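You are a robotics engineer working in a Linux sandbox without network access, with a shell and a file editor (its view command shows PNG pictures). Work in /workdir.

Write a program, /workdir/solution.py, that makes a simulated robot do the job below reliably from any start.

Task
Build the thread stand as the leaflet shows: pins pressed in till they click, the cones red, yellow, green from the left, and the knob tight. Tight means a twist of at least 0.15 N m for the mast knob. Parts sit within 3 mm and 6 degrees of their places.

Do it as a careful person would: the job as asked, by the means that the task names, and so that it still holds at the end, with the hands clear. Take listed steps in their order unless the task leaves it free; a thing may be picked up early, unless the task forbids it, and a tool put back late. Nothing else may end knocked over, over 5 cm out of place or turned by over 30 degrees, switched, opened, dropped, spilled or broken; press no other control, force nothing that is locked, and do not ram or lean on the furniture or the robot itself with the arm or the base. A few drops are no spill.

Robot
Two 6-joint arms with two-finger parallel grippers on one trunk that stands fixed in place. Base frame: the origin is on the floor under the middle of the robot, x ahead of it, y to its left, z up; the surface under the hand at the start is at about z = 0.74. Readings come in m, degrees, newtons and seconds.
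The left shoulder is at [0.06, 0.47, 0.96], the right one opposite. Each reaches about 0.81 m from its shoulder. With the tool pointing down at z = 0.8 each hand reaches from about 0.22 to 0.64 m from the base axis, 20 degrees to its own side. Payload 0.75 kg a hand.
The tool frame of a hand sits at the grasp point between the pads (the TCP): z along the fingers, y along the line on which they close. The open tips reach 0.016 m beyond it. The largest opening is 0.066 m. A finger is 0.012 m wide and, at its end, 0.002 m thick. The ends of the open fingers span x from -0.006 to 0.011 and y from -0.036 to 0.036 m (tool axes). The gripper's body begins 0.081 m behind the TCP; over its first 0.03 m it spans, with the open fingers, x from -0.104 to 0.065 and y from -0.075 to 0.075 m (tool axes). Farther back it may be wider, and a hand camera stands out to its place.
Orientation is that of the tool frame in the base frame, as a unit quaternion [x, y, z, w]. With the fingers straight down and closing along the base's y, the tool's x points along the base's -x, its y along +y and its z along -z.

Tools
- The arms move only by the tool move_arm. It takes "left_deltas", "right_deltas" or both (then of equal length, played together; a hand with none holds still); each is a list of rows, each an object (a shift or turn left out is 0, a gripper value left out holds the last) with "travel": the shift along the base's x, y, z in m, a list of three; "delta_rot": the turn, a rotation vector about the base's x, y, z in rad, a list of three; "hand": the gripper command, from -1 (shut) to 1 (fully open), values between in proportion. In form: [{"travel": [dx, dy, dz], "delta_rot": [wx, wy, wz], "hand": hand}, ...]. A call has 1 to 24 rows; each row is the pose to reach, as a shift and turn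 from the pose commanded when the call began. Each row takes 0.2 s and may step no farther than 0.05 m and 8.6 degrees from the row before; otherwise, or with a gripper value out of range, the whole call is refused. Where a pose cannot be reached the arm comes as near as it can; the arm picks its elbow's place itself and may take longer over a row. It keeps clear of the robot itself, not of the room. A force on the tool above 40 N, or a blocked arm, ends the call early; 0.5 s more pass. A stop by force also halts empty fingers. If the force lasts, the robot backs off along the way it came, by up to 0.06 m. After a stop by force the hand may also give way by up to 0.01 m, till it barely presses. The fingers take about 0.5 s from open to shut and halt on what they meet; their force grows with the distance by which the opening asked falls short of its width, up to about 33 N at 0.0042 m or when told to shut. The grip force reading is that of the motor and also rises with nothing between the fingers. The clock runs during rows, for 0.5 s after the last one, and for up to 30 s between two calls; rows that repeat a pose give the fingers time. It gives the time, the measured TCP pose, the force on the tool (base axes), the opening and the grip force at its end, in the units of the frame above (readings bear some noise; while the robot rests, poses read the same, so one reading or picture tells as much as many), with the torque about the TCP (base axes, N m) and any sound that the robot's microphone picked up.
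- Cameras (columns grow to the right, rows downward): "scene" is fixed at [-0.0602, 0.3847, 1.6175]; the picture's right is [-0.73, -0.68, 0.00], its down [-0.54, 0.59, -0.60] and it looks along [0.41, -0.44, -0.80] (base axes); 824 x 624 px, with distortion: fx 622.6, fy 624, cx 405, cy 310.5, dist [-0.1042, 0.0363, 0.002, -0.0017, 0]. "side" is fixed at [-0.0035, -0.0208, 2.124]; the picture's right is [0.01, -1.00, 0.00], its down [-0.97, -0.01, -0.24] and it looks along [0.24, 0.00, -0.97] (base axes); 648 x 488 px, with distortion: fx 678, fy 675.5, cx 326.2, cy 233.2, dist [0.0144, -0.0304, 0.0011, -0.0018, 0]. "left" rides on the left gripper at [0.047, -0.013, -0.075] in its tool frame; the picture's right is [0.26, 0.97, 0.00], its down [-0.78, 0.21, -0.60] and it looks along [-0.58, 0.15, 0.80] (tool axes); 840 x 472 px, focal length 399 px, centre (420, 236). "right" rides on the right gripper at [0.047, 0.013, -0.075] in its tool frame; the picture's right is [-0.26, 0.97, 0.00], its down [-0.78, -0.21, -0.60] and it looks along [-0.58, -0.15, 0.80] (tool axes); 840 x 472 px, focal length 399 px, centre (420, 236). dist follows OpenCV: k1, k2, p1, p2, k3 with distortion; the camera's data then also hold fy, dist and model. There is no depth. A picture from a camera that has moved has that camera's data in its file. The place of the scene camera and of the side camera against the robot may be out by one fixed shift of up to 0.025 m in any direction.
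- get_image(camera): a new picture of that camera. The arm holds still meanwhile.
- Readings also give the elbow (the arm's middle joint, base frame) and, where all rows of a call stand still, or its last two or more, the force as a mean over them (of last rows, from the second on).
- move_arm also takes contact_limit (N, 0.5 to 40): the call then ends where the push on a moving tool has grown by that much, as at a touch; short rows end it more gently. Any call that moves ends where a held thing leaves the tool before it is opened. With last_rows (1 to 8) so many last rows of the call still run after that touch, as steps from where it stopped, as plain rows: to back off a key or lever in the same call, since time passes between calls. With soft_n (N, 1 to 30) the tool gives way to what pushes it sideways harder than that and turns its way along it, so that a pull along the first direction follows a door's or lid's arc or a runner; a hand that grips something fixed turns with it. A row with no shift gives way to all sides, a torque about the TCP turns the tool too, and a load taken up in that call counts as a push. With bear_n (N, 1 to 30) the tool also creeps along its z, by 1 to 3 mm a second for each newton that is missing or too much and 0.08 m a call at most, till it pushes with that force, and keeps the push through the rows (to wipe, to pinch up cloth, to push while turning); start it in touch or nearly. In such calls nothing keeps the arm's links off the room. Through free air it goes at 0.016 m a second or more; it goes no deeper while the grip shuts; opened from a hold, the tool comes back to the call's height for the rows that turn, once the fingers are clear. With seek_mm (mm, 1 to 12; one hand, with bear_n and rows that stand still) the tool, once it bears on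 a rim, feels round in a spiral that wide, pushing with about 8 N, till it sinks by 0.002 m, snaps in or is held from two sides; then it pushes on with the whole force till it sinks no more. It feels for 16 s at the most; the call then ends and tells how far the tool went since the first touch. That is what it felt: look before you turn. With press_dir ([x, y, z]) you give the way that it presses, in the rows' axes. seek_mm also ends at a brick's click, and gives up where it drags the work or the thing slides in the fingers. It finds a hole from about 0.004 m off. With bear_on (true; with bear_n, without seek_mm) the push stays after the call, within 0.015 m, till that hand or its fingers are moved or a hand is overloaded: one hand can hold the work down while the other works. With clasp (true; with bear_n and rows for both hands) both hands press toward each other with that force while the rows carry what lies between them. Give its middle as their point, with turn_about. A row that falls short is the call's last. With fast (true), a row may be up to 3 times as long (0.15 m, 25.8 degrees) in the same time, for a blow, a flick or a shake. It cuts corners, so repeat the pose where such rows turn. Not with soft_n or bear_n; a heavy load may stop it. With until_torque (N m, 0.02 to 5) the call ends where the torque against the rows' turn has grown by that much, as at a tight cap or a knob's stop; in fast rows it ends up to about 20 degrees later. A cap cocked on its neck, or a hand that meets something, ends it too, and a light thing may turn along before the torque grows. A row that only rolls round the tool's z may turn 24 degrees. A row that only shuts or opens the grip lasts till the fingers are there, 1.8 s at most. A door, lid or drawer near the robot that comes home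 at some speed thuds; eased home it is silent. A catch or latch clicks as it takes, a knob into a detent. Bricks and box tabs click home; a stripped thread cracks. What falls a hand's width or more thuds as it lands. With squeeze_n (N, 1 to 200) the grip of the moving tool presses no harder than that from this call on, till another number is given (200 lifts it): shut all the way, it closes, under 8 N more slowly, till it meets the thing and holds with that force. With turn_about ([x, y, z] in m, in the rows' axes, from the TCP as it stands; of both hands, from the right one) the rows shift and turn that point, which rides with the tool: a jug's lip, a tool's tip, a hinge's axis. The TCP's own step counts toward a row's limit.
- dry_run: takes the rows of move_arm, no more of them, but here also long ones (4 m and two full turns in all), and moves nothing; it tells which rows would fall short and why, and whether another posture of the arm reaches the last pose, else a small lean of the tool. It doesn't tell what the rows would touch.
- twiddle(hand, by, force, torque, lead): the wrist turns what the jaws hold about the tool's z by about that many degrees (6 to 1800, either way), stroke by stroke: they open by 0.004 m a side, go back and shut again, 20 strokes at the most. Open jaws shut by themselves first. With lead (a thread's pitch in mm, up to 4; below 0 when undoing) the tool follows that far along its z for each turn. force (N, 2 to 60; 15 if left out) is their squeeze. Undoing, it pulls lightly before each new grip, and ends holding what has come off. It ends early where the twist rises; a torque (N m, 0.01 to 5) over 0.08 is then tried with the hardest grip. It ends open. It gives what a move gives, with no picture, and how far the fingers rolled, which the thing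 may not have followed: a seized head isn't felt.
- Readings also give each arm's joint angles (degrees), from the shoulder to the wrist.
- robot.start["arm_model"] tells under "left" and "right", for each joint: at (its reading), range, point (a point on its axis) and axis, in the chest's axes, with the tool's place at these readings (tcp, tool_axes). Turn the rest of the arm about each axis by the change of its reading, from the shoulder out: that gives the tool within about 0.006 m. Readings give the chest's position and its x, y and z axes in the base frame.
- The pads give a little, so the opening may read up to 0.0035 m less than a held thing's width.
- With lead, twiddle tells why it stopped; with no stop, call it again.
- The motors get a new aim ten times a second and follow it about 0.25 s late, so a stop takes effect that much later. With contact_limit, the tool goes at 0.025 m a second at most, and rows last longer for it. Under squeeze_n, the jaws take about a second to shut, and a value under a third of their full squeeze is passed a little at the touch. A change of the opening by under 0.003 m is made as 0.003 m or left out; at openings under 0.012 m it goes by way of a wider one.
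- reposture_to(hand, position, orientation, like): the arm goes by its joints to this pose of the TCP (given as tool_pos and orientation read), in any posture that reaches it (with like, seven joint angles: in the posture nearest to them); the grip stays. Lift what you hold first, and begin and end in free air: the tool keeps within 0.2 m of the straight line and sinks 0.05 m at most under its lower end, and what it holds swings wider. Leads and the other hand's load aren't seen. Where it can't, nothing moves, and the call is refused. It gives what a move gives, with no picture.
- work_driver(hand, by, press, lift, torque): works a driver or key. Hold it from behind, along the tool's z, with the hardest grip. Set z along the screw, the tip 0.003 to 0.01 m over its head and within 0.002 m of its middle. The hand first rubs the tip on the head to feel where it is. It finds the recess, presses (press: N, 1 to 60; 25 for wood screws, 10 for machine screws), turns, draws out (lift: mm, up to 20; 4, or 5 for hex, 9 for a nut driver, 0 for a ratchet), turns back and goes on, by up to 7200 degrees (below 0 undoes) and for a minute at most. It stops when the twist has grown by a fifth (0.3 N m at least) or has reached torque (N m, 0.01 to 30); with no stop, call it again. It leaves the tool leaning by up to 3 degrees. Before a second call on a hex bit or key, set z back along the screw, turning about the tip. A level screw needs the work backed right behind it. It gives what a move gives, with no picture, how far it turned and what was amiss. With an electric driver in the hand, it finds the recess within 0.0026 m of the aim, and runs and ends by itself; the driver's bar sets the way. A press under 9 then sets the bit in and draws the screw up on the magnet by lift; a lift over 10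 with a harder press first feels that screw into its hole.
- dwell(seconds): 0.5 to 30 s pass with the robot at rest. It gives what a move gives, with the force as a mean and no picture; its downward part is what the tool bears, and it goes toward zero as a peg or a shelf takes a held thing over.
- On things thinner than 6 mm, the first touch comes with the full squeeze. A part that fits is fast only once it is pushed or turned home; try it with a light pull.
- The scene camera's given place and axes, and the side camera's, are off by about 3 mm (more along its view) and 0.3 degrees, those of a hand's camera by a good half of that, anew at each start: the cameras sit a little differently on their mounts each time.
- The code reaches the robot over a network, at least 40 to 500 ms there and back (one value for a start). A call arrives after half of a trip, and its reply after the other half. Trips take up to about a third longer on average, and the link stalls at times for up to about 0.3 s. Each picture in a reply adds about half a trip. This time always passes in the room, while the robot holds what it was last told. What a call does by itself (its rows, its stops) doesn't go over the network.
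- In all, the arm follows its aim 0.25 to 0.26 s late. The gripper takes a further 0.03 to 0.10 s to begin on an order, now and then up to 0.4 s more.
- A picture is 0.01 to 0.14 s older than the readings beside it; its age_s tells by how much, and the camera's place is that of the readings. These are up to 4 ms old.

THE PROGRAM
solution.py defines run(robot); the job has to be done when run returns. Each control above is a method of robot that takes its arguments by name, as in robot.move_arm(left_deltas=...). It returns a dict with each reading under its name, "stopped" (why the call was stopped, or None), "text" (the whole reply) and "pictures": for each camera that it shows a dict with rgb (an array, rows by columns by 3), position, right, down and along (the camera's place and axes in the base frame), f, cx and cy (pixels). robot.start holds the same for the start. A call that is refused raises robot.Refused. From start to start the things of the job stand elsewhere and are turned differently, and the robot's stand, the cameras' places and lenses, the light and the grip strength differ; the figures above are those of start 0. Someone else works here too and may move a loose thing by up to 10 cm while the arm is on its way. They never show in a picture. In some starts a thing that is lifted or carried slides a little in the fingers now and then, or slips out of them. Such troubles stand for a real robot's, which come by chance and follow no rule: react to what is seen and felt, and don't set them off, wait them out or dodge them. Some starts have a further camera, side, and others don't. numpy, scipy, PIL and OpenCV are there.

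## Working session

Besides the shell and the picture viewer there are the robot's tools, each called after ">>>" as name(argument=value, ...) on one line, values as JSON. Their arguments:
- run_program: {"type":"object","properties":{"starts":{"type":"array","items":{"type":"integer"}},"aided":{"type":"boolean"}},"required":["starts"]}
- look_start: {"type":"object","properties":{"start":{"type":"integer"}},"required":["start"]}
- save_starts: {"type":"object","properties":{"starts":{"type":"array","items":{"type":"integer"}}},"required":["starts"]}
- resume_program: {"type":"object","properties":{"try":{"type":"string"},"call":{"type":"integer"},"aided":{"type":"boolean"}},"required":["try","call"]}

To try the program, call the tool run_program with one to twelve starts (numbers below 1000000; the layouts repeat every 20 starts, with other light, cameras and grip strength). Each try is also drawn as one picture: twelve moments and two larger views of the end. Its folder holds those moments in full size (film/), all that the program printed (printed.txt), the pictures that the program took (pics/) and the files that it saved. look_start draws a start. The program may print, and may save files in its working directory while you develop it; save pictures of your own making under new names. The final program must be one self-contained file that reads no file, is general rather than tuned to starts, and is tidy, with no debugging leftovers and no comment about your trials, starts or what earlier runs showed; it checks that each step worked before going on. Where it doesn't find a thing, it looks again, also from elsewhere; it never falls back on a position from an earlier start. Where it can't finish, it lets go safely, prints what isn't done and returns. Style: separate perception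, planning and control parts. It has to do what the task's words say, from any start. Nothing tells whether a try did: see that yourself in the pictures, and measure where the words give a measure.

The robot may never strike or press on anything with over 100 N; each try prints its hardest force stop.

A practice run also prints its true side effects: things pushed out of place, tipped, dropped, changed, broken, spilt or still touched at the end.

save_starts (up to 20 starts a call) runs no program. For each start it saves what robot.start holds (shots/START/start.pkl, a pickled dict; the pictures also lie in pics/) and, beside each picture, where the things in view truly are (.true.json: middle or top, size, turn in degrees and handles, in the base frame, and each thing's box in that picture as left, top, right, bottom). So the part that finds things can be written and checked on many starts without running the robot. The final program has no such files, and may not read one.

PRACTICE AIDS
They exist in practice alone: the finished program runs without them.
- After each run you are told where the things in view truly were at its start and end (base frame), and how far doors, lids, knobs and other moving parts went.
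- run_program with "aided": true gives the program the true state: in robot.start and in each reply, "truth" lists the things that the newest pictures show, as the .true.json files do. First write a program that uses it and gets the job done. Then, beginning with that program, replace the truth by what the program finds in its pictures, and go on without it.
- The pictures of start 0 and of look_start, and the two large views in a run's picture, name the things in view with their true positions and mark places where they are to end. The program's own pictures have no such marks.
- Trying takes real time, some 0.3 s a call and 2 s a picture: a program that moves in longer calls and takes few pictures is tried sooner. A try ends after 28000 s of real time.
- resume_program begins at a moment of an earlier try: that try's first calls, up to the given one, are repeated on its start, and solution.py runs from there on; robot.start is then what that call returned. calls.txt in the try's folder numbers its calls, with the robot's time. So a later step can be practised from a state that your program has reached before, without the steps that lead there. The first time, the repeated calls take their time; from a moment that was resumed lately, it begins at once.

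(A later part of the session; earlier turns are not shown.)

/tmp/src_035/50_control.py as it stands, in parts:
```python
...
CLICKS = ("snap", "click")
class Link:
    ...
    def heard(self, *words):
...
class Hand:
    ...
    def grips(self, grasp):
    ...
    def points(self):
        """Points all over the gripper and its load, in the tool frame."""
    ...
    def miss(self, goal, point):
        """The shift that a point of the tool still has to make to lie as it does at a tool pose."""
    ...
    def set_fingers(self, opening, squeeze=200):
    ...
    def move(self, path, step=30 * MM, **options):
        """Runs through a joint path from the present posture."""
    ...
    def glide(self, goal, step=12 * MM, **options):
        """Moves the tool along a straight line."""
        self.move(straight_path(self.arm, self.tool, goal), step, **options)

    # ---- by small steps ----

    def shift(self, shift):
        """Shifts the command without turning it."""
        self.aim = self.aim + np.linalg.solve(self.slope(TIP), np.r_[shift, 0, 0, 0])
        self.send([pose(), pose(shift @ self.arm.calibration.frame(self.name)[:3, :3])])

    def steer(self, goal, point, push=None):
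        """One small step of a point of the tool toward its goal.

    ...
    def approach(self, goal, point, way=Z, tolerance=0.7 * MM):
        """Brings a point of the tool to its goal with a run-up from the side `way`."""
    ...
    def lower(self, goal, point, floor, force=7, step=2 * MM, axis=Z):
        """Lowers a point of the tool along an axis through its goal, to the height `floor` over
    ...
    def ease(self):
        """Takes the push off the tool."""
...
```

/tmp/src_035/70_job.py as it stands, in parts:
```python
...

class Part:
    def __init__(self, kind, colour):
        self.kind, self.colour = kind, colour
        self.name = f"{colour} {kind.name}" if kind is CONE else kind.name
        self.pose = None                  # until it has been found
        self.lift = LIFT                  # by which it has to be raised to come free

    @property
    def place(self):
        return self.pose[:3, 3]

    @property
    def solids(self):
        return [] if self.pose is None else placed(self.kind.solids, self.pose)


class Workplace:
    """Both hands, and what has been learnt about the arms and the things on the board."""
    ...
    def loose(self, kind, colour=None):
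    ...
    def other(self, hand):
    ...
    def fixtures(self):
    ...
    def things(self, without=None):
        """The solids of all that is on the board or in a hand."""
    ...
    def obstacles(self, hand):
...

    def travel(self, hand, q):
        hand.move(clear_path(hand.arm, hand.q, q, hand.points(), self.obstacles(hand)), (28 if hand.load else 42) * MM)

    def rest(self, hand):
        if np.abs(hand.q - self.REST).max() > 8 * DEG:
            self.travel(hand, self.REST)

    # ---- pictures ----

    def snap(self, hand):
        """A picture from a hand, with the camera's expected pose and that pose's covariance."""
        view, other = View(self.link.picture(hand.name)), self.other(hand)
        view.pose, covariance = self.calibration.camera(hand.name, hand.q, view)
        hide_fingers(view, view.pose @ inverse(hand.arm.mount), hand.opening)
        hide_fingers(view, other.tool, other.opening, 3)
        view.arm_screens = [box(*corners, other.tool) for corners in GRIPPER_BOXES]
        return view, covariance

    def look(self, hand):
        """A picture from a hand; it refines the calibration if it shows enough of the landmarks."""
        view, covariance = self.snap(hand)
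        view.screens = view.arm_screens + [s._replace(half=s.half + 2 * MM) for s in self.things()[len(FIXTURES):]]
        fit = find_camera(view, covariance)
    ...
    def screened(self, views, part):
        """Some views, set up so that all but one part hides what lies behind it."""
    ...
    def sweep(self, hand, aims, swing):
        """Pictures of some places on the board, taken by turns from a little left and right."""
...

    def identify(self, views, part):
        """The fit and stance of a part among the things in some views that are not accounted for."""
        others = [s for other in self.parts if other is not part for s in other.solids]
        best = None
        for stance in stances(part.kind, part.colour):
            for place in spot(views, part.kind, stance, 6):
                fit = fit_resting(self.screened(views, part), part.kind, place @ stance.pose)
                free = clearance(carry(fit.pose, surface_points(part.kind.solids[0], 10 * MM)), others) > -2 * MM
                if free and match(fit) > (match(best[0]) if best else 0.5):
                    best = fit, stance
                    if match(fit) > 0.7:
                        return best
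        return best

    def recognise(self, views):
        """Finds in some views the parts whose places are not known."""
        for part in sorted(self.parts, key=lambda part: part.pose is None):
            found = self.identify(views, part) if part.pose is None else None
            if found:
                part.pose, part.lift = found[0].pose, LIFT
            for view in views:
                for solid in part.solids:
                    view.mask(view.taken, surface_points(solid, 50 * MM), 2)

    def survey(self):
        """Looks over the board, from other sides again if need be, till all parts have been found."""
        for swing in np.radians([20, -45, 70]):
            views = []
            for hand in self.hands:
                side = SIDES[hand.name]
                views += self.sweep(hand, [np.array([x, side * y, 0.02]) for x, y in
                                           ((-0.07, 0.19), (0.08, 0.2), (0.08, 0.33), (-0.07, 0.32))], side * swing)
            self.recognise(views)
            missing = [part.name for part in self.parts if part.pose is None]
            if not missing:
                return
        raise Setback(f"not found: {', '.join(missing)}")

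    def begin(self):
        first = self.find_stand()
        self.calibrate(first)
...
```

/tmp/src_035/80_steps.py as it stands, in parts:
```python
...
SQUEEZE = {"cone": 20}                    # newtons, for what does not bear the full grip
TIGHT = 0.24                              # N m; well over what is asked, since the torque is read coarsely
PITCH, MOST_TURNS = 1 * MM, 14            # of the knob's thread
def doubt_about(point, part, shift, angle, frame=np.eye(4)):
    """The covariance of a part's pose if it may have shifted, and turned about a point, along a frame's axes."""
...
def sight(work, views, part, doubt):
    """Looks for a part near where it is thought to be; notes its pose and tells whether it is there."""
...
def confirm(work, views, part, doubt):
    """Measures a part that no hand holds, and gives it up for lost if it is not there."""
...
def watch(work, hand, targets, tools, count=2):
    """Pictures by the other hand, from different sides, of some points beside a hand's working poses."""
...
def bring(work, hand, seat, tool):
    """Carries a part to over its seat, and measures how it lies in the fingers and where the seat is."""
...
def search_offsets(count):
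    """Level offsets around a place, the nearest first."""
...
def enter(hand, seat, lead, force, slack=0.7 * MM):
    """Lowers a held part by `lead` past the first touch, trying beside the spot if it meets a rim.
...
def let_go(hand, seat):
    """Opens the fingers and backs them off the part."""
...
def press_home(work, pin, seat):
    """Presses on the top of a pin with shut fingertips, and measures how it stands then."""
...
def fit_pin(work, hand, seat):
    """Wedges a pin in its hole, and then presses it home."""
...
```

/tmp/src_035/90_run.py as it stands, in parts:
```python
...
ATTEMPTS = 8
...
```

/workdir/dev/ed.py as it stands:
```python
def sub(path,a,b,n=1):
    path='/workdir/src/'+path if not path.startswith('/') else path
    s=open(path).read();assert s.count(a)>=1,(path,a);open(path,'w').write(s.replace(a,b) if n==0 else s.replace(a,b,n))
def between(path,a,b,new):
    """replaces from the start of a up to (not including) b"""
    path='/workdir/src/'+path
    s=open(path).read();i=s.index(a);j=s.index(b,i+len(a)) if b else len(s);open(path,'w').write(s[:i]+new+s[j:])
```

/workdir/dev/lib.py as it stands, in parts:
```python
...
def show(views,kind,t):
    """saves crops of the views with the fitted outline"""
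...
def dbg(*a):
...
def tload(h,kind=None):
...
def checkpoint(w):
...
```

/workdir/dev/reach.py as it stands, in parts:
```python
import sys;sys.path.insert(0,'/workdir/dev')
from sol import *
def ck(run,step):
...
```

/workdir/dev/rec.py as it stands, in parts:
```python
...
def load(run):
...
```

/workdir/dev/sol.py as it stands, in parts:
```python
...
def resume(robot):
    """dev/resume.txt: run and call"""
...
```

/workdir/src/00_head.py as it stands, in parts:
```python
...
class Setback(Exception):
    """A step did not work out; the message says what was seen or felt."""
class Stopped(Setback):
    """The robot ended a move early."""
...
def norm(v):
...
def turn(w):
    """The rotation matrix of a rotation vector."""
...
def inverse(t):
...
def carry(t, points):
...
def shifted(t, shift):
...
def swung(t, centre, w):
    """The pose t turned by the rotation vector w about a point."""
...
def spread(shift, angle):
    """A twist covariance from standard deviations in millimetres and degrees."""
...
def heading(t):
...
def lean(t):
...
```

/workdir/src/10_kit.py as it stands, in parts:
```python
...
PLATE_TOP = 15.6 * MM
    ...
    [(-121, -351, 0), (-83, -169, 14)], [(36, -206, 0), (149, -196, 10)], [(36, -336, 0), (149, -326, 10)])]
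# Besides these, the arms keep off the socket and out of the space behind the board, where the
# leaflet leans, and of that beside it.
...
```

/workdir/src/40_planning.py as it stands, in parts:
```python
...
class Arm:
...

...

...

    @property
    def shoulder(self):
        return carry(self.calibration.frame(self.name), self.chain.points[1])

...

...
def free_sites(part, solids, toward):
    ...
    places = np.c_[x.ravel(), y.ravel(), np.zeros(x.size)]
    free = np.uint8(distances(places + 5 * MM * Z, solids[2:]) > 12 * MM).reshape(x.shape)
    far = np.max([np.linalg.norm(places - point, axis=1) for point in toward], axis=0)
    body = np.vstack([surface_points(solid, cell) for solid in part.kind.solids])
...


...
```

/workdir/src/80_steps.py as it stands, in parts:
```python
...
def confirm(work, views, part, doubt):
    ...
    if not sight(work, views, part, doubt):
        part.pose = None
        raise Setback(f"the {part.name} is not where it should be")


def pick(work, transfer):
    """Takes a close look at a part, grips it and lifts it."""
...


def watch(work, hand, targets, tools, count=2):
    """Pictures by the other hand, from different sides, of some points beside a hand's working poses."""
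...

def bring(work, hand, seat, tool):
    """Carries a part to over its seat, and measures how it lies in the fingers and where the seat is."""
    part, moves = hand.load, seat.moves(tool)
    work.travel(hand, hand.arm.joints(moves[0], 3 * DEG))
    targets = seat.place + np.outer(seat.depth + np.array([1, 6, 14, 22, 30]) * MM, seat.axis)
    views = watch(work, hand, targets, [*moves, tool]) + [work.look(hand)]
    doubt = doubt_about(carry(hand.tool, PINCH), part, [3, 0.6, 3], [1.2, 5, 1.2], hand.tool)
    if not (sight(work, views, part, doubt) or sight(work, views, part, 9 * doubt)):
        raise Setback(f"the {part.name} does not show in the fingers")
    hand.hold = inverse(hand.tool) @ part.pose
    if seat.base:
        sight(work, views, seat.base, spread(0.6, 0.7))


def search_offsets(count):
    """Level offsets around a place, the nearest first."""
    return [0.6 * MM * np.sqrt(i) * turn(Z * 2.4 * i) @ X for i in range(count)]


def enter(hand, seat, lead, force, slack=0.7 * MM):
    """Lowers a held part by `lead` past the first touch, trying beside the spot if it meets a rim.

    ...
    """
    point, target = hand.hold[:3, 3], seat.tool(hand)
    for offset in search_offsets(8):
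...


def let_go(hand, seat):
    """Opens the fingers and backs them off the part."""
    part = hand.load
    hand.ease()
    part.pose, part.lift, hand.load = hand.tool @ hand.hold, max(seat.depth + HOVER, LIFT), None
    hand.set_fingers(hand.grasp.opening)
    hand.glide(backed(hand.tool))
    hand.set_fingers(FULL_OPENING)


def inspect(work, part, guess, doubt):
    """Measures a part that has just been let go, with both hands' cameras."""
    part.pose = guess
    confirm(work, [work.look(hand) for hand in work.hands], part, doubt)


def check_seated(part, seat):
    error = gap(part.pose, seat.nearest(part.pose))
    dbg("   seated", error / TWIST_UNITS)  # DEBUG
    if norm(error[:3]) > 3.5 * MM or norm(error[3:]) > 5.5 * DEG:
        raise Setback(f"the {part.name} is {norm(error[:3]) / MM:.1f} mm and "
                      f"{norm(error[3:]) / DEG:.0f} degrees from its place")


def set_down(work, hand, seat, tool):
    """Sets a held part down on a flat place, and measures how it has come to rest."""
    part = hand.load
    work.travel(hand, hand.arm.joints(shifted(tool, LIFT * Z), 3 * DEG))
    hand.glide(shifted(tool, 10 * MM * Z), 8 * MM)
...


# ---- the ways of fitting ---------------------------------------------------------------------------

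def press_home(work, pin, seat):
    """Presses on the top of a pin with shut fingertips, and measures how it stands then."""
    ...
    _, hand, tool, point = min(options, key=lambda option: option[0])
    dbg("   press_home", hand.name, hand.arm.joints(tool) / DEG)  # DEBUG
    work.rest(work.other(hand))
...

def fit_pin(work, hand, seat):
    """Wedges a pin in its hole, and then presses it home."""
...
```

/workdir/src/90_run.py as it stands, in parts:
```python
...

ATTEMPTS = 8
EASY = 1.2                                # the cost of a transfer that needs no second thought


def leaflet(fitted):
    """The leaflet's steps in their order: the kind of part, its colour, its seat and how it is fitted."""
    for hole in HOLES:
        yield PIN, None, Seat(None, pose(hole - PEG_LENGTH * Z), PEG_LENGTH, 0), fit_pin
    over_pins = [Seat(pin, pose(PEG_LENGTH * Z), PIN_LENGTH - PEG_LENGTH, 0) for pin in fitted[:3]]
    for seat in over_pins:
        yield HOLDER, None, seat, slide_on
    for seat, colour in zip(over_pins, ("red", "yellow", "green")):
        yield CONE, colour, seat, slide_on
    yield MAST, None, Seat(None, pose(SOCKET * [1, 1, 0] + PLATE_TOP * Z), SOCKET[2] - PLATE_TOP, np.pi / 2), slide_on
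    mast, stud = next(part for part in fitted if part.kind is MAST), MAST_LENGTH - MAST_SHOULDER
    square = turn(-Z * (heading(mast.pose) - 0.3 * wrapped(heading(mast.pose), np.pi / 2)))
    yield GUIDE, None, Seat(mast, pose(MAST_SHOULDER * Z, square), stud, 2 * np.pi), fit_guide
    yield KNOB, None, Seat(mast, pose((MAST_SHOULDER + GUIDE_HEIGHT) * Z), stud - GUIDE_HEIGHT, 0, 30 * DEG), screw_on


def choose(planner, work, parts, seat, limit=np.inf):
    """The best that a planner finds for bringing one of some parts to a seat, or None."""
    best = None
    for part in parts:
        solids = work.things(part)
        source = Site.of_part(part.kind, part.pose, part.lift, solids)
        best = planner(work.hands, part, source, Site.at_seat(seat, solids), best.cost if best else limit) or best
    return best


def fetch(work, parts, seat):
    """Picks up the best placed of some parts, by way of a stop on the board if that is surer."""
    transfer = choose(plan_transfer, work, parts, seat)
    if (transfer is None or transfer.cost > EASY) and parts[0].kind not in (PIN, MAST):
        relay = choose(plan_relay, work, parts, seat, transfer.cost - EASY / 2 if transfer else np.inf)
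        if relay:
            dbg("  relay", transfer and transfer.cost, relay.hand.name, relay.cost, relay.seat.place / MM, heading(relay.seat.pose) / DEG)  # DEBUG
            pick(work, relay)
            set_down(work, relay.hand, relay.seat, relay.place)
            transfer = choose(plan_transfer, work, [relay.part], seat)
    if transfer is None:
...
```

```bash
cd /workdir; cat > /tmp/e2.py <<'E'
import sys;sys.path.insert(0,'/workdir/dev')
from ed import *
sub('10_kit.py','''# Besides these, the arms keep off''','''BOARD = RESTS[1]
# Besides these, the arms keep off''')
sub('40_planning.py','''    free = np.uint8(distances(places + 5 * MM * Z, solids[2:]) > 12 * MM).reshape(x.shape)
''','''    room = distances(places + 5 * MM * Z, [solid for solid in solids if solid is not BOARD])
    free = np.uint8(room > 12 * MM).reshape(x.shape)
''')
C='50_control.py'
sub(C,'''        self.move(straight_path(self.arm, self.tool, goal), step, **options)
''','''        self.move(straight_path(self.arm, self.tool, goal), step, **options)

    def back_off(self, distance=65 * MM):
        """Draws the tool back, or else up, as far as the arm has room to."""
        goals = [goal for part in (1, 0.7, 0.4) for goal in (backed(self.tool, part * distance),
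                                                            shifted(self.tool, part * distance * Z))]
        paths = (straight_path(self.arm, self.tool, goal) for goal in goals[bool(self.load)::1 + bool(self.load)])
        path = next((path for path in paths if path is not None), None)
        if path is not None:
            self.move(path, 12 * MM)
''')
sub(C,'''        goals = [goal for part in (1, 0.7, 0.4) for goal in (backed(self.tool, part * distance),
                                                            shifted(self.tool, part * distance * Z))]
        paths = (straight_path(self.arm, self.tool, goal) for goal in goals[bool(self.load)::1 + bool(self.load)])
        path = next((path for path in paths if path is not None), None)
        if path is not None:
            self.move(path, 12 * MM)
''','''        for share, way in product((1, 0.7, 0.4), [Z] if self.load else [-self.tool[:3, 2], Z]):
            path = straight_path(self.arm, self.tool, shifted(self.tool, share * distance * way))
            if path is not None:
                return self.move(path, 12 * MM)
''')
J='70_job.py'
between(J,'class Part:','    @property\n    def place','''class Part:
    def __init__(self, kind, colour):
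        self.kind, self.colour = kind, colour
        self.name = f"{colour} {kind.name}" if kind is CONE else kind.name
        self.pose, self.last_pose = None, None            # while its place is not known, and before that
        self.depth = 0                                    # by which it sits in or on something
        self.origin = None                                # the seat from which it was last taken
        self.failures = Counter()                         # for each hand and grasp

    def lose(self):
        self.pose, self.last_pose = None, self.pose

    @property
    def seat(self):
        return Seat(None, self.pose, self.depth, self.kind.repeat)

''')
between(J,'    def travel(self','    # ---- pictures','''    def travel(self, hand, q):
        """Takes a hand to a posture, by way of its rest if there is no more direct way."""
        def way(start, goal):
            return clear_path(hand.arm, start, goal, hand.points(), self.obstacles(hand))

        legs = [way(hand.q, q)]
        if legs[0] is None:
            legs = [way(hand.q, self.REST), way(self.REST, q)]
        for leg in legs:
            hand.move(leg, (28 if hand.load else 42) * MM)

    def reach(self, hand, tool):
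        q = hand.arm.joints(tool, 0.7)
        if q is None:
            raise Setback(f"the {hand.name} arm cannot reach its goal")
        self.travel(hand, q)

    def rest(self, hand):
        if np.abs(hand.q - self.REST).max() > 8 * DEG:
            self.travel(hand, self.REST)

''')
between(J,'    def identify(self','    def begin(self','''    def identify(self, views, part):
        """The fit of a part among the things in some views that are not accounted for, or None."""
        kind, others = part.kind, [s for other in self.parts if other is not part for s in other.solids]
        body, sure = surface_points(kind.solids[0], 10 * MM), 0.7 if part.last_pose is None else 0.85
        self.screened(views, part)
        fits = []

        def attempts():
            if part.last_pose is not None:
                yield fit_near(views, kind, part.last_pose, spread(2, 2))
            for stance in stances(kind, part.colour):
                for guess in spot(views, kind, stance, 5):
                    yield fit_resting(views, kind, guess)
            for fit in sorted(fits, key=match)[-3:]:      # it may lean on something
                yield fit_near(views, kind, fit.pose, spread(5, 7))

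        for fit in attempts():
            if clearance(carry(fit.pose, body), others) > -2 * MM:
                fits.append(fit)
                if match(fit) > sure:
                    break
        dbg("   identify", part.name, [(round(match(f), 2), round(lean(f.pose) / DEG)) for f in fits])  # DEBUG
        return max((fit for fit in fits if match(fit) > 0.5), key=match, default=None)

    def has_gone(self, views, part):
        """Whether some views show the place of a part, but not the part."""
        fit = fit_part(self.screened(views, part), part.kind, part.pose, spread([2, 2, 0.5], 1))
        dbg("   gone?", part.name, fit.found, fit.expected) if fit.found < 0.6 * fit.expected else 0  # DEBUG
        return fit.expected > 40 and fit.found < 0.4 * fit.expected

    def recognise(self, views):
        """Finds in some views the parts whose places are not known, or no longer hold."""
        held = [hand.load for hand in self.hands]
        for part in self.parts:
            if part.pose is not None and part not in self.fitted + held and self.has_gone(views, part):
                part.lose()
        for part in sorted(self.parts, key=lambda part: part.pose is None):
            fit = self.identify(views, part) if part.pose is None else None
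            if fit:
                moved = part.last_pose is None or norm(gap(fit.pose, part.last_pose)[:3]) > 8 * MM
                part.pose, part.depth = fit.pose, 0 if moved else part.depth
                dbg("   found", part.name, round(match(fit), 2), part.place / MM, lean(fit.pose) / DEG, show(views, part.kind, fit.pose)) if part.last_pose is not None else 0  # DEBUG
            for view, solid in product(views, part.solids):
                view.mask(view.taken, surface_points(solid, 50 * MM), 2)

    def survey(self):
        """Looks over the board, from other sides again if need be, till all parts have been found."""
        aims = [(-0.07, 0.19), (0.08, 0.2), (0.08, 0.33), (-0.07, 0.32)]
        if any(part.last_pose is not None for part in self.parts):
            aims = [(0.08, 0.06), (-0.07, 0.05)] + aims
        for swing in np.radians([20, -45, 70]):
            views = []
            for hand in self.hands:
                side = SIDES[hand.name]
                views += self.sweep(hand, [np.array([x, side * y, 0.02]) for x, y in aims], side * swing)
            self.recognise(views)
            missing = [part.name for part in self.parts if part.pose is None]
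            if not missing:
                return
        raise Setback(f"not found: {', '.join(missing)}")

''')

S='80_steps.py'
sub(S,'''        part.pose = None
        raise Setback(f"the {part.name} is not where it should be")''','''        part.lose()
        raise Setback(f"the {part.name} is not where it should be")''')
between(S,'def pick(','def watch(','''def take_hold(work, transfer):
    """Takes a close look at a part and grips it."""
    hand, part, grasp = transfer.hand, transfer.part, transfer.grasp
    in_part = inverse(part.pose) @ transfer.pick
    work.rest(work.other(hand))
    hand.set_fingers(FULL_OPENING)
    work.reach(hand, backed(transfer.pick))
    confirm(work, [work.look(hand)], part, spread([2, 2, 0.4], [0.3, 0.3, 2]))
    tool = part.pose @ in_part
    hand.set_fingers(grasp.opening)
    hand.glide(backed(tool, 50 * MM))
    hand.approach(tool, PINCH, -tool[:3, 2], 1.5 * MM)
    hand.set_fingers(0, SQUEEZE.get(part.kind.name, 200))
    dbg("   width", hand.opening, "hold err", gap(inverse(hand.tool) @ part.pose, inverse(in_part)) / TWIST_UNITS)  # DEBUG
    if not hand.grips(grasp):
        part.lose()
        raise Setback(f"the fingers closed to {hand.opening / MM:.0f} mm on the {part.name}")
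    hold = inverse(hand.tool) @ part.pose
    hand.grasp, hand.hold = grasp, shifted(hold, (inverse(in_part) - hold)[1, 3] * Y)


def pick(work, transfer):
    hand, part = transfer.hand, transfer.part
    take_hold(work, transfer)
    hand.load, part.origin = part, part.seat
    hand.glide(part.origin.raised(hand.tool), 7 * MM)


''')
between(S,'def bring(','def search_offsets','''def bring(work, hand, seat, tool):
    """Carries a part to over its seat, and measures how it lies in the fingers and where the seat is."""
    part, before = hand.load, hand.hold
    work.reach(hand, seat.raised(tool))
    targets = seat.place + np.outer(seat.depth + np.array([1, 6, 14, 22, 30]) * MM, seat.axis)
    views = watch(work, hand, targets, [*seat.moves(tool), tool]) + [work.look(hand)]
    doubt = doubt_about(carry(hand.tool, PINCH), part, [3, 0.6, 3], [1.2, 5, 1.2], hand.tool)
    if not (sight(work, views, part, doubt) or sight(work, views, part, 9 * doubt)):
        raise Setback(f"the {part.name} does not show in the fingers")
    hand.hold = inverse(hand.tool) @ part.pose
    base = seat.base
    if base:                              # it can lean in its hole, and mostly stands upright
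        base.pose = pose(base.place, turn(Z * heading(base.pose)))
        base.pose = shifted(base.pose, (base.home.place - base.place))
        sight(work, views, base, doubt_about(base.place + PEG_LENGTH * Z, base, 0.4, [1.5, 1.5, 2]))
    if norm(gap(hand.hold, before)[3:]) > 8 * DEG:
        raise Setback(f"the {part.name} has turned in the fingers")


''')
sub(S,'''        base.pose = pose(base.place, turn(Z * heading(base.pose)))
        base.pose = shifted(base.pose, (base.home.place - base.place))
''','''        base.pose = pose(base.home.place, turn(Z * heading(base.pose)))
''')
sub(J,'''        self.origin = None                                # the seat from which it was last taken
''','''        self.origin, self.home = None, None               # the seats that it was last taken from and put on
''')
between(S,'def let_go(','# ---- the ways of fitting','''def let_go(hand, seat):
    """Opens the fingers and backs them off the part."""
    part = hand.load
    hand.ease()
    part.pose, part.depth, part.home, hand.load = hand.tool @ hand.hold, seat.depth, seat, None
    hand.set_fingers(hand.grasp.opening)
    hand.back_off()
    hand.set_fingers(FULL_OPENING)


def inspect(work, part, guess, doubt):
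    """Measures a part that has just been let go, with both hands' cameras."""
    part.pose = guess
    confirm(work, [work.look(hand) for hand in work.hands], part, doubt)


def set_down(work, hand, seat):
    """Sets a held part down on a flat place, and measures how it has come to rest."""
    part, tool = hand.load, seat.tool(hand)
    hand.glide(shifted(tool, 10 * MM * Z), 8 * MM)
    hand.lower(tool, carry(hand.hold, inverse(seat.pose)[:3, 3] * 0), -10 * MM, 4, 3 * MM)
    let_go(hand, seat)
    inspect(work, part, shifted(part.pose, (seat.place - part.place) * Z), spread([2, 2, 0.6], 2))


''')
sub(S,"carry(hand.hold, inverse(seat.pose)[:3, 3] * 0)","hand.hold[:3, 3]")
sub(S,"work.travel(hand, hand.arm.joints(shifted(tool, LIFT * Z), 3 * DEG))","work.reach(hand, shifted(tool, LIFT * Z))")
between(S,'def fit_pin(',None,'''def wedge_in(work, hand, seat):
    """Pushes a pin into its hole as far as the grip on it allows."""
    pin = hand.load
    work.link.sounds.clear()
    goal = enter(hand, seat, 3.6 * MM, 13)
    hand.lower(goal, hand.hold[:3, 3], 5.3 * MM, 12)
    let_go(hand, seat)
    wedged = 0 if work.link.heard(*CLICKS) else 4.5 * MM
    inspect(work, pin, shifted(seat.nearest(pin.pose), wedged * Z), spread([0.5, 0.5, 1.5], 2.5))


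def click_in(work, pin, seat):
    """Presses on a wedged pin till it clicks."""
    for _ in range(3):
        if not work.link.heard(*CLICKS):
            press_on(work, pin, seat)
    if not work.link.heard(*CLICKS):
        raise Setback("the pin does not click")


def slide_on(work, hand, seat):
    """Lowers a part onto a pin or the stud, or into the socket, till it rests."""
    part, point = hand.load, hand.hold[:3, 3]
    slack = {"cone": 4 * MM, "holder": 1.2 * MM}.get(part.kind.name, 0.7 * MM)
    lead, step = (4 * MM, 2 * MM) if part.kind is KNOB else (9 * MM, 6 * MM)
    goal = enter(hand, seat, lead, 4.5, slack)
    height = hand.lower(goal, point, -6 * MM, 4.5, step, seat.axis)
    if part.kind is CONE:                 # it has play on its holder, and bearing down shifts it
        hand.approach(shifted(goal, (height + MM) * seat.axis), point)
    let_go(hand, seat)
    guess = shifted(seat.nearest(part.pose), height * seat.axis * (part.kind is KNOB))
    inspect(work, part, guess, spread([1, 1, 3], 2))


def thread_on(work, hand, seat):
    """Threads the guide over the stud, and then works it onto the square stub."""
    guide, point, stub = hand.load, hand.hold[:3, 3], MAST_STUB - MAST_SHOULDER
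    target = enter(hand, seat, 7 * MM, 4)
    for offset in search_offsets(12):
        goal = shifted(target, offset)
        if offset.any():
            hand.glide(shifted(goal, (stub + 8 * MM) * Z), 5 * MM)
        if hand.lower(goal, point, -3 * MM, 4, axis=seat.axis) < stub / 2:
            break
    let_go(hand, seat)
    inspect(work, guide, guide.pose, spread([1, 1, 2], 2))


class Wrench:
    """A hand that turns the knob on its stud, stroke by stroke."""

    def __init__(self, hand, seat, solids):
        self.hand, self.seat, self.grip = hand, seat, carry(hand.hold, KNOB_HEIGHT / 2 * Z)
        self.tool = seat.tool(hand)
        self.height = hand.lower(self.tool, hand.hold[:3, 3], 0, 3, axis=seat.axis)
        self.start, self.end = swing_range(hand.arm, self.tool, seat, hand.grasp.opening, solids)
        dbg("   arc", self.start / DEG, self.end / DEG, self.height / MM)  # DEBUG

    def swing(self, angle, step, **options):
        goal = shifted(self.seat.turned(self.tool, angle), max(self.height, 0) * self.seat.axis)
        self.hand.move(straight_path(self.hand.arm, self.hand.tool, goal, self.grip), step, **options)
        return goal

    def stroke(self, step):
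        """Turns the knob clockwise, and tells whether the torque has risen."""
        try:
            self.swing(self.end, step, until_torque=TIGHT)
        except Stopped as stop:
            if "torque" not in str(stop):
                raise
            return True
        self.height -= PITCH * (self.start - self.end) / (2 * np.pi)
        return False

    def release(self, angle):
        """Opens the fingers and swings them round the knob to an angle."""
        self.hand.set_fingers(self.hand.grasp.opening)
        return self.swing(angle, 40 * MM)

    def regrip(self):
        goal = self.release(self.start)
        for _ in range(3):
            if norm(self.hand.miss(goal, self.grip)) > 2.5 * MM:
                self.hand.steer(goal, self.grip)
        self.hand.set_fingers(0)
        if not self.hand.grips(self.hand.grasp):
            raise Setback("the fingers have lost the knob")

    def tighten(self):
        """Turns till the torque has stopped two strokes in a row."""
        stops = 0
        for _ in range(int(MOST_TURNS * 2 * np.pi / (self.start - self.end))):
            stops = stops + 1 if self.stroke(12 * MM if stops else 35 * MM) else 0
            dbg("    stroke", stops, round(self.height / MM, 1), self.hand.link.reading[self.hand.name + "_wrist_torque"], -self.hand.miss(self.tool, self.grip) / MM, tload(self.hand, KNOB), tload(self.hand, GUIDE))  # DEBUG
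            if stops == 2:
                return
            self.regrip()
        raise Setback("the knob does not get tight")

    def turn_back(self, angle):
        hand = self.hand
        hand.move(straight_path(hand.arm, hand.tool, self.seat.turned(hand.tool, angle), self.grip))


def screw_tight(work, knob, seat):
    """Turns the knob that sits on the stud till it is tight, and squares the guide up again."""
    site = Site(knob.seat._replace(depth=0, swing=30 * DEG), work.things(knob))
    transfer = plan_transfer(work.hands, knob, site, site)
    if transfer is None:
        raise Setback("no hand can turn the knob")
    hand, guide = transfer.hand, work.fitted[-1]
    take_hold(work, transfer)
    wrench = Wrench(hand, seat, work.fixtures() + [s for part in work.fitted if part.kind is CONE for s in part.solids])
    wrench.tighten()
    knob.pose = seat.pose
    if work.link.heard("crack"):
        raise Setback("the knob's thread has cracked")
    if sight(work, [work.look(h) for h in work.hands], guide, spread(2, 2)):
        wrench.turn_back(np.clip(-heading(guide.pose), 0, 4 * DEG))   # the mast has play in its socket
    wrench.release(0)
    hand.back_off()
    hand.set_fingers(FULL_OPENING)
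    views = [work.look(h) for h in work.hands]
    sight(work, views, seat.base, spread(1, 1))
    sight(work, views, guide, spread(2, 2))
    inspect(work, knob, seat.pose, spread([1, 1, 2], 1))
    dbg("   seated", gap(knob.pose, seat.nearest(knob.pose)) / TWIST_UNITS, heading(guide.pose) / DEG)  # DEBUG
    if seat.misfit(knob.pose)[0] > 3 * MM:
        raise Setback("the knob has stopped short of the guide")
''')
sub(S,'def press_home(','def press_on(')
sub(S,'dbg("   press_home"','dbg("   press_on"')

R='90_run.py'
between(R,'ATTEMPTS = 8',None,'''ATTEMPTS = 8
EASY = 1.2                                # the cost of a transfer that needs no second thought

# One of some parts is `put` on a seat. If it needs it, it is then made fast there by `fasten`;
# till then it may stand `proud` of its place.
Step = namedtuple("Step", "kind colour seat put fasten proud", defaults=[None, 0])


def leaflet(fitted):
    """The leaflet's steps in their order; each is made up from the parts fitted before it."""
    for hole in HOLES:
        yield Step(PIN, None, Seat(None, pose(hole - PEG_LENGTH * Z), PEG_LENGTH, 0), wedge_in, click_in, 5 * MM)
    over_pins = [Seat(pin, pose(PEG_LENGTH * Z), PIN_LENGTH - PEG_LENGTH, 0) for pin in fitted[:3]]
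    for seat in over_pins:
        yield Step(HOLDER, None, seat, slide_on)
    for seat, colour in zip(over_pins, ("red", "yellow", "green")):
        yield Step(CONE, colour, seat, slide_on)
    in_socket = Seat(None, pose([*SOCKET[:2], PLATE_TOP]), SOCKET[2] - PLATE_TOP, np.pi / 2)
    yield Step(MAST, None, in_socket, slide_on)
    mast, stud = next(part for part in fitted if part.kind is MAST), MAST_LENGTH - MAST_SHOULDER
    square = turn(-Z * (heading(mast.pose) - 0.3 * wrapped(heading(mast.pose), np.pi / 2)))
    yield Step(GUIDE, None, Seat(mast, pose(MAST_SHOULDER * Z, square), stud, 2 * np.pi), thread_on)
    on_guide = Seat(mast, pose((MAST_SHOULDER + GUIDE_HEIGHT) * Z), stud - GUIDE_HEIGHT, 0)
    yield Step(KNOB, None, on_guide, slide_on, screw_tight, 6 * MM)


def is_put(part, step):
    distance, angle = step.seat.misfit(part.pose)
    return distance < 3.5 * MM + step.proud and angle < (12 if step.fasten else 5.5) * DEG


def choose(work, parts, seat):
    """The first transfer of the best way to bring one of some parts to a seat."""
    best, shoulders = None, [hand.arm.shoulder for hand in work.hands]
    for relays in range(3):
        for part in parts:
            solids = work.things(part)
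            stops = free_sites(part, solids, shoulders) if relays else []
            best = plan_route(work.hands, part, Site(part.seat, solids), Site(seat, solids),
                              best.cost if best else np.inf, stops, relays) or best
        if best and (relays or best.cost < EASY):
            dbg("  fetch", best.part.name, best.hand.name, round(best.cost, 2), round(best.grasp.cost, 2), best.hand.arm.joints(best.pick) / DEG, best.hand.arm.joints(best.place) / DEG, "" if best.seat is seat else ("relay", best.seat.place / MM, best.seat.pose[:3, 2]))  # DEBUG
            return best
    raise Setback(f"no hand can bring the {parts[0].name} to its place")


def deliver(work, parts, step):
    """Puts one of some parts on its seat, by way of stops on the board if that is surer."""
    for _ in range(4):
        transfer = choose(work, parts, step.seat)
        hand, part, seat = transfer.hand, transfer.part, transfer.seat
        part.failures[hand.name, id(transfer.grasp)] += 1             # till it has worked
        pick(work, transfer)
        bring(work, hand, seat, transfer.place)
        (step.put if seat is step.seat else set_down)(work, hand, seat)
        part.failures[hand.name, id(transfer.grasp)] -= 1
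        if seat is step.seat:
            return
        parts = [part]


def placing(work, hand, seat):
    """The best tool pose for a hand's load at a seat, as it now lies in the fingers, or None."""
    tools = [t @ inverse(hand.hold) for t in seat.poses()]
    return best_posture(hand.arm, tools, seat.moves, hand.grasp.opening, work.things(hand.load)).tool


def put_away(work, hand):
    """Sets a hand's load back where it was taken from, or else on a free place on the board."""
    part = hand.load
    seats = [site.seat for site in free_sites(part, work.things(part), [part.place])]
    for seat in [part.origin] * (part.origin.depth == 0) + seats:
        tool = placing(work, hand, seat)
        if tool is not None:
            work.reach(hand, seat.raised(tool))
            return set_down(work, hand, seat)
    raise Setback(f"the {part.name} can be put down nowhere")


def carry_on(work, hand, step, once_more):
    """Tries once more to put a hand's load on its seat, or else puts it away to take it anew."""
    tool = placing(work, hand, step.seat) if once_more else None
    if tool is None:
        return put_away(work, hand)
    bring(work, hand, step.seat, tool)
    step.put(work, hand, step.seat)


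def withdraw(work, hand):
    """Draws a hand back from whatever it is close to, with its load if it still has that."""
    if hand.load:
        hand.set_fingers(0, SQUEEZE.get(hand.load.kind.name, 200))
        if not hand.grips(hand.grasp):
            hand.load.lose()
            hand.load = None
    if not hand.load:
        hand.set_fingers(np.clip(hand.opening + 14 * MM, 26 * MM, FULL_OPENING))
    if clearance(carry(hand.tool, hand.points()), work.obstacles(hand)) < 12 * MM:
        hand.back_off(LIFT if hand.load else 50 * MM)
    if not hand.load:
        hand.set_fingers(FULL_OPENING)


def regroup(work):
    """After a setback, draws the hands back and looks for whatever has got lost."""
    for hand in work.hands:
        withdraw(work, hand)
    if any(part.pose is None for part in work.parts):
        work.survey()


def perform(work, step):
    """Does one step of the leaflet, trying again after setbacks, and returns the part fitted."""
    parts = work.loose(step.kind, step.colour)
    for attempt in range(ATTEMPTS):
        try:
            if attempt:
                regroup(work)
            for hand in work.hands:
                if hand.load:
                    carry_on(work, hand, step, attempt % 3 != 0)
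            if not any(is_put(part, step) for part in parts):
                deliver(work, parts, step)
            part = min(parts, key=lambda part: norm(part.place - step.seat.place))
            dbg("   seated", gap(part.pose, step.seat.nearest(part.pose)) / TWIST_UNITS)  # DEBUG
            if not is_put(part, step):
                distance, angle = step.seat.misfit(part.pose)
                raise Setback(f"the {part.name} is {distance / MM:.1f} mm and {angle / DEG:.0f} degrees off")
            part.home = step.seat
            if step.fasten:
                step.fasten(work, part, step.seat)
            return part
        except Setback as setback:
            print(f"Setback: {setback}")
            dbg("  SETBACK", getattr(work.link.robot, "n", ""), setback)  # DEBUG
    raise Setback(f"the {parts[0].name} could not be fitted")


def build(work):
    for step in islice(leaflet(work.fitted), len(work.fitted), None):
        dbg("STEP", len(work.fitted), step.kind.name, getattr(work.link.robot, "n", ""), work.link.reading["time_s"])  # DEBUG
        checkpoint(work)  # DEBUG
        work.fitted.append(perform(work, step))


def stand_down(work):
    """Leaves both hands empty and at rest, as far as that can be done."""
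    for action in (withdraw, put_away, Workplace.rest):
        for hand in work.hands:
            try:
                if hand.load or action is not put_away:
                    action(work, hand)
            except Setback as setback:
                print(f"While standing down: {setback}")


def run(robot):
    work = Workplace(robot)
    try:
        work.begin()
        build(work)
        print("The thread stand is built.")
    except (Setback, ArithmeticError, ValueError) as trouble:
        missing = [part.name for part in work.parts if part not in work.fitted]
        print(f"Not finished, as {trouble}. Not fitted: {', '.join(missing)}.")
    stand_down(work)
''')
sub(S,"part.pose, part.depth, part.home, hand.load = hand.tool @ hand.hold, seat.depth, seat, None","part.pose, part.depth, hand.load = hand.tool @ hand.hold, seat.depth, None")
sub(J,"# the seats that it was last taken from and put on","# the seats that it was last taken from and fitted on")
E
python3 /tmp/e2.py; cat > dev/t6.py <<'E'
import sys;sys.path.insert(0,'/workdir/dev')
from reach import *
import sol
def ck2(run,step):
    w,n=ck(run,step)
    for p in w.parts: p.__dict__.update(depth=0,last_pose=None,origin=None,home=None,failures=Counter())
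    return w,n
if __name__=='__main__':
  for s in (3,13):
    for i in range(12):
        w,n=ck2(f'035_start{s}',i);step=list(islice(leaflet(w.fitted),i,i+1))[0];t0=time.time()
        t=choose(w,w.loose(step.kind,step.colour),step.seat);print('    ',round(time.time()-t0,1))
E
python3 dev/t6.py
```

```text
  fetch pin right 1.3 0.77 [ 65.34  12.75 124.31 -32.22  38.78  89.65] [63.42 56.32 44.04 -0.43 58.07  2.71] 
     7.7
  fetch pin right 0.15 0.1 [ 48.51   5.76 131.5    0.3   35.04   2.79] [59.18 48.44 56.89  1.32 67.08 -2.19] 
     0.9
  fetch pin right 0.01 0.0 [ 40.09   3.75 133.92   1.08  42.73  -6.26] [54.37 39.25 73.96  1.23 67.21 -7.  ] 
     0.1
  fetch holder right 0.69 0.0 [ 38.49  26.77 111.29   1.66  42.42 -48.21] [63.99 42.93 79.42  1.26 58.01 62.56] ('relay', array([-100.,  -48.,    0.]), array([0., 0., 1.]))
     5.0
  fetch holder right 0.15 0.1 [ 48.75  28.25 108.93  -8.81  38.68  55.85] [58.59 50.77 61.11  3.09 59.29 -3.86] 
     0.8
  fetch holder right 0.06 0.0 [ 24.67  18.12 128.16   1.78  34.29  -5.71] [54.64 44.22 73.41  0.61 64.3  -6.99] 
     0.1
  fetch red cone left 0.01 0.0 [ 33.14  20.7  105.97   2.06  51.65   2.93] [50.04 27.62 90.81  2.63 59.41  4.79] 
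     0.1
  fetch yellow cone left 0.01 0.0 [ 19.16  22.19 103.61   1.73  52.36   4.16] [56.3  40.89 66.99  1.97 70.47 -3.49] 
     0.1
  fetch green cone left 0.43 0.36 [ 34.54   5.28 131.78  24.38  38.14 -87.56] [60.64 44.45 61.46  2.17 56.71  1.02] 
     0.5
  fetch mast right 0.14 0.04 [  8.68  31.59 113.95  56.69  44.28  52.57] [ 69.35  43.16  65.65 -58.39  63.35  93.47] 
     0.1
  fetch thread guide right 1.19 0.92 [ 38.49  52.92  63.16 -15.81  79.68 -47.36] [ 47.29  37.81  53.71  16.87  72.85 133.15] 
     0.2
  fetch knob left 0.73 0.36 [ 39.45  17.99 132.81 -20.42  35.98 133.08] [ 50.02  31.7   59.96   4.56  71.79 -11.44] 
     0.2
  fetch pin right 0.84 0.77 [ 33.42  13.56 123.6   31.16  40.25 -96.38] [57.99 51.57 53.97 -1.06 52.07 -1.97] 
     2.1
  fetch pin right 0.15 0.1 [ 33.43   8.42 128.17   8.44  38.95 -64.06] [53.37 45.8  62.52 -1.15 63.3  -6.47] 
     0.5
  fetch pin right 0.0 0.0 [ 27.92   6.29 130.9   -2.45  42.38  -1.35] [47.85 38.34 76.2  -2.27 65.01  3.44] 
     0.1
  fetch holder right 0.91 0.77 [ 40.85  26.72 116.43 -37.47  39.98 114.32] [58.17 55.26 55.28 -1.75 47.11 -1.39] 
     1.1
  fetch holder right 0.12 0.0 [ 37.88  31.71 102.36  -2.16  45.56  -9.86] [  54.07   54.27   54.6    -2.49   69.87 -125.31] 
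     0.4
  fetch holder right 0.03 0.0 [ 19.02  23.23 118.9   -2.06  37.4   19.88] [48.08 42.14 78.2  -2.93 58.78  5.18] 
     0.1
  fetch red cone left 0.01 0.0 [37.83 31.35 87.5   2.92 60.66 -7.37] [49.04 41.96 64.81  2.63 72.65  3.8 ] 
     0.1
  fetch yellow cone left 0.4 0.36 [21.25 27.5  95.79  0.05 41.68  7.9 ] [54.02 45.4  59.63  3.78 59.62 -6.43] 
     0.3
  fetch green cone left 0.61 0.0 [ 43.12  19.13 108.54   2.92  51.9   -2.13] [62.52 43.22 65.44  2.84 70.81  2.44] ('relay', array([-124.,   16.,    0.]), array([0., 0., 1.]))
     1.2
  fetch mast right 0.15 0.04 [  2.31  36.49 103.56  46.62  49.51  56.72] [ 35.47  35.5   80.47  63.29  47.48 -94.26] 
     0.1
  fetch thread guide right 1.46 0.92 [ 32.67  55.32  58.75 -21.17  78.32 -50.79] [ 41.85  39.67  50.5   13.78  75.81 130.95] 
     0.4
  fetch knob left 2.0 1.44 [ 47.89  25.68 124.17 -36.93  47.52 139.54] [ 47.23  38.65  51.77  10.86  60.07 -16.39] 
     1.1
```

```bash
cd /workdir; cat > /tmp/e3.py <<'E'
import sys;sys.path.insert(0,'/workdir/dev')
from ed import *
S='80_steps.py'
sub(S,'''    site = Site(knob.seat._replace(depth=0, swing=30 * DEG), work.things(knob))
''','''    site = Site(seat._replace(swing=30 * DEG), work.things(knob))
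''')
sub(S,'''    take_hold(work, transfer)
    wrench =''','''    take_hold(work, transfer._replace(pick=shifted(transfer.pick, knob.place - seat.place)))
    wrench =''')
sub(S,"part, spread([2, 2, 0.4], [0.3, 0.3, 2]))\n    tool =","part, spread(2, 1.5) if part.depth else spread([2, 2, 0.4], [0.3, 0.3, 2]))\n    tool =")
sub(S,'''    part, tool = hand.load, seat.tool(hand)
    hand.glide(shifted(tool, 10 * MM * Z), 8 * MM)
    hand.lower(tool, hand.hold[:3, 3], -10 * MM, 4, 3 * MM)
''','''    part, tool, point = hand.load, seat.tool(hand), hand.hold[:3, 3]
    hand.glide(shifted(tool, 16 * MM * Z), 8 * MM)
    hand.lower(tool, point, -10 * MM, 4, 3 * MM)
''')
E
python3 /tmp/e3.py; cat > dev/exp.py <<'E'
import sys;sys.path.insert(0,'/workdir/dev')
import sol
from sol import *
exec(open('/workdir/dev/faults.py').read())
START=int(os.getcwd().split('start')[-1].split('_')[0]) if 'start' in os.getcwd() else -1
def inject():
    F=dict(FAULTS.get(START,{}));pick0=sol.pick
    def pick(work,t):
        pick0(work,t);f=F.pop(len(work.fitted),None)
        if f:
            h=t.hand;up,tilt=f;h.glide(shifted(h.tool,up*MM*Z))
            for sg in (1,-1,0):
                p=straight_path(h.arm,h.tool,swung(h.tool,carry(h.tool,PINCH),h.tool[:3,1]*sg*tilt*DEG))
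                if p is not None: h.move(p);break
            h.set_fingers(FULL_OPENING);h.set_fingers(0);dbg('  FAULT',work.link.robot.n,work.link.sounds[-2:]);raise Stopped('injected drop')
    sol.pick=pick
def run(robot):
    inject()
    robot,w=resume(robot)
    if w is None: return sol.run(robot)
    w.link.reading={**w.link.reading,**robot.start}
    for p in w.parts: p.failures.clear()
    try: build(w)
    except Setback as e: print('END',e)
    stand_down(w)
E
cat > dev/faults.py <<'E'
FAULTS={15:{0:(30,0),3:(60,55),6:(50,45)},16:{2:(40,15),9:(40,0),10:(40,0),11:(70,60)},17:{4:(110,60),8:(50,40),11:(110,0)}}
E
cat solution.py; df -h /workdir | tail -1; du -sh runs; pgrep -af mem
```

```text
exec(open('/workdir/dev/exp.py').read())
/dev/vda        252G  4.0G   78G   5% /
2.2G	runs
```

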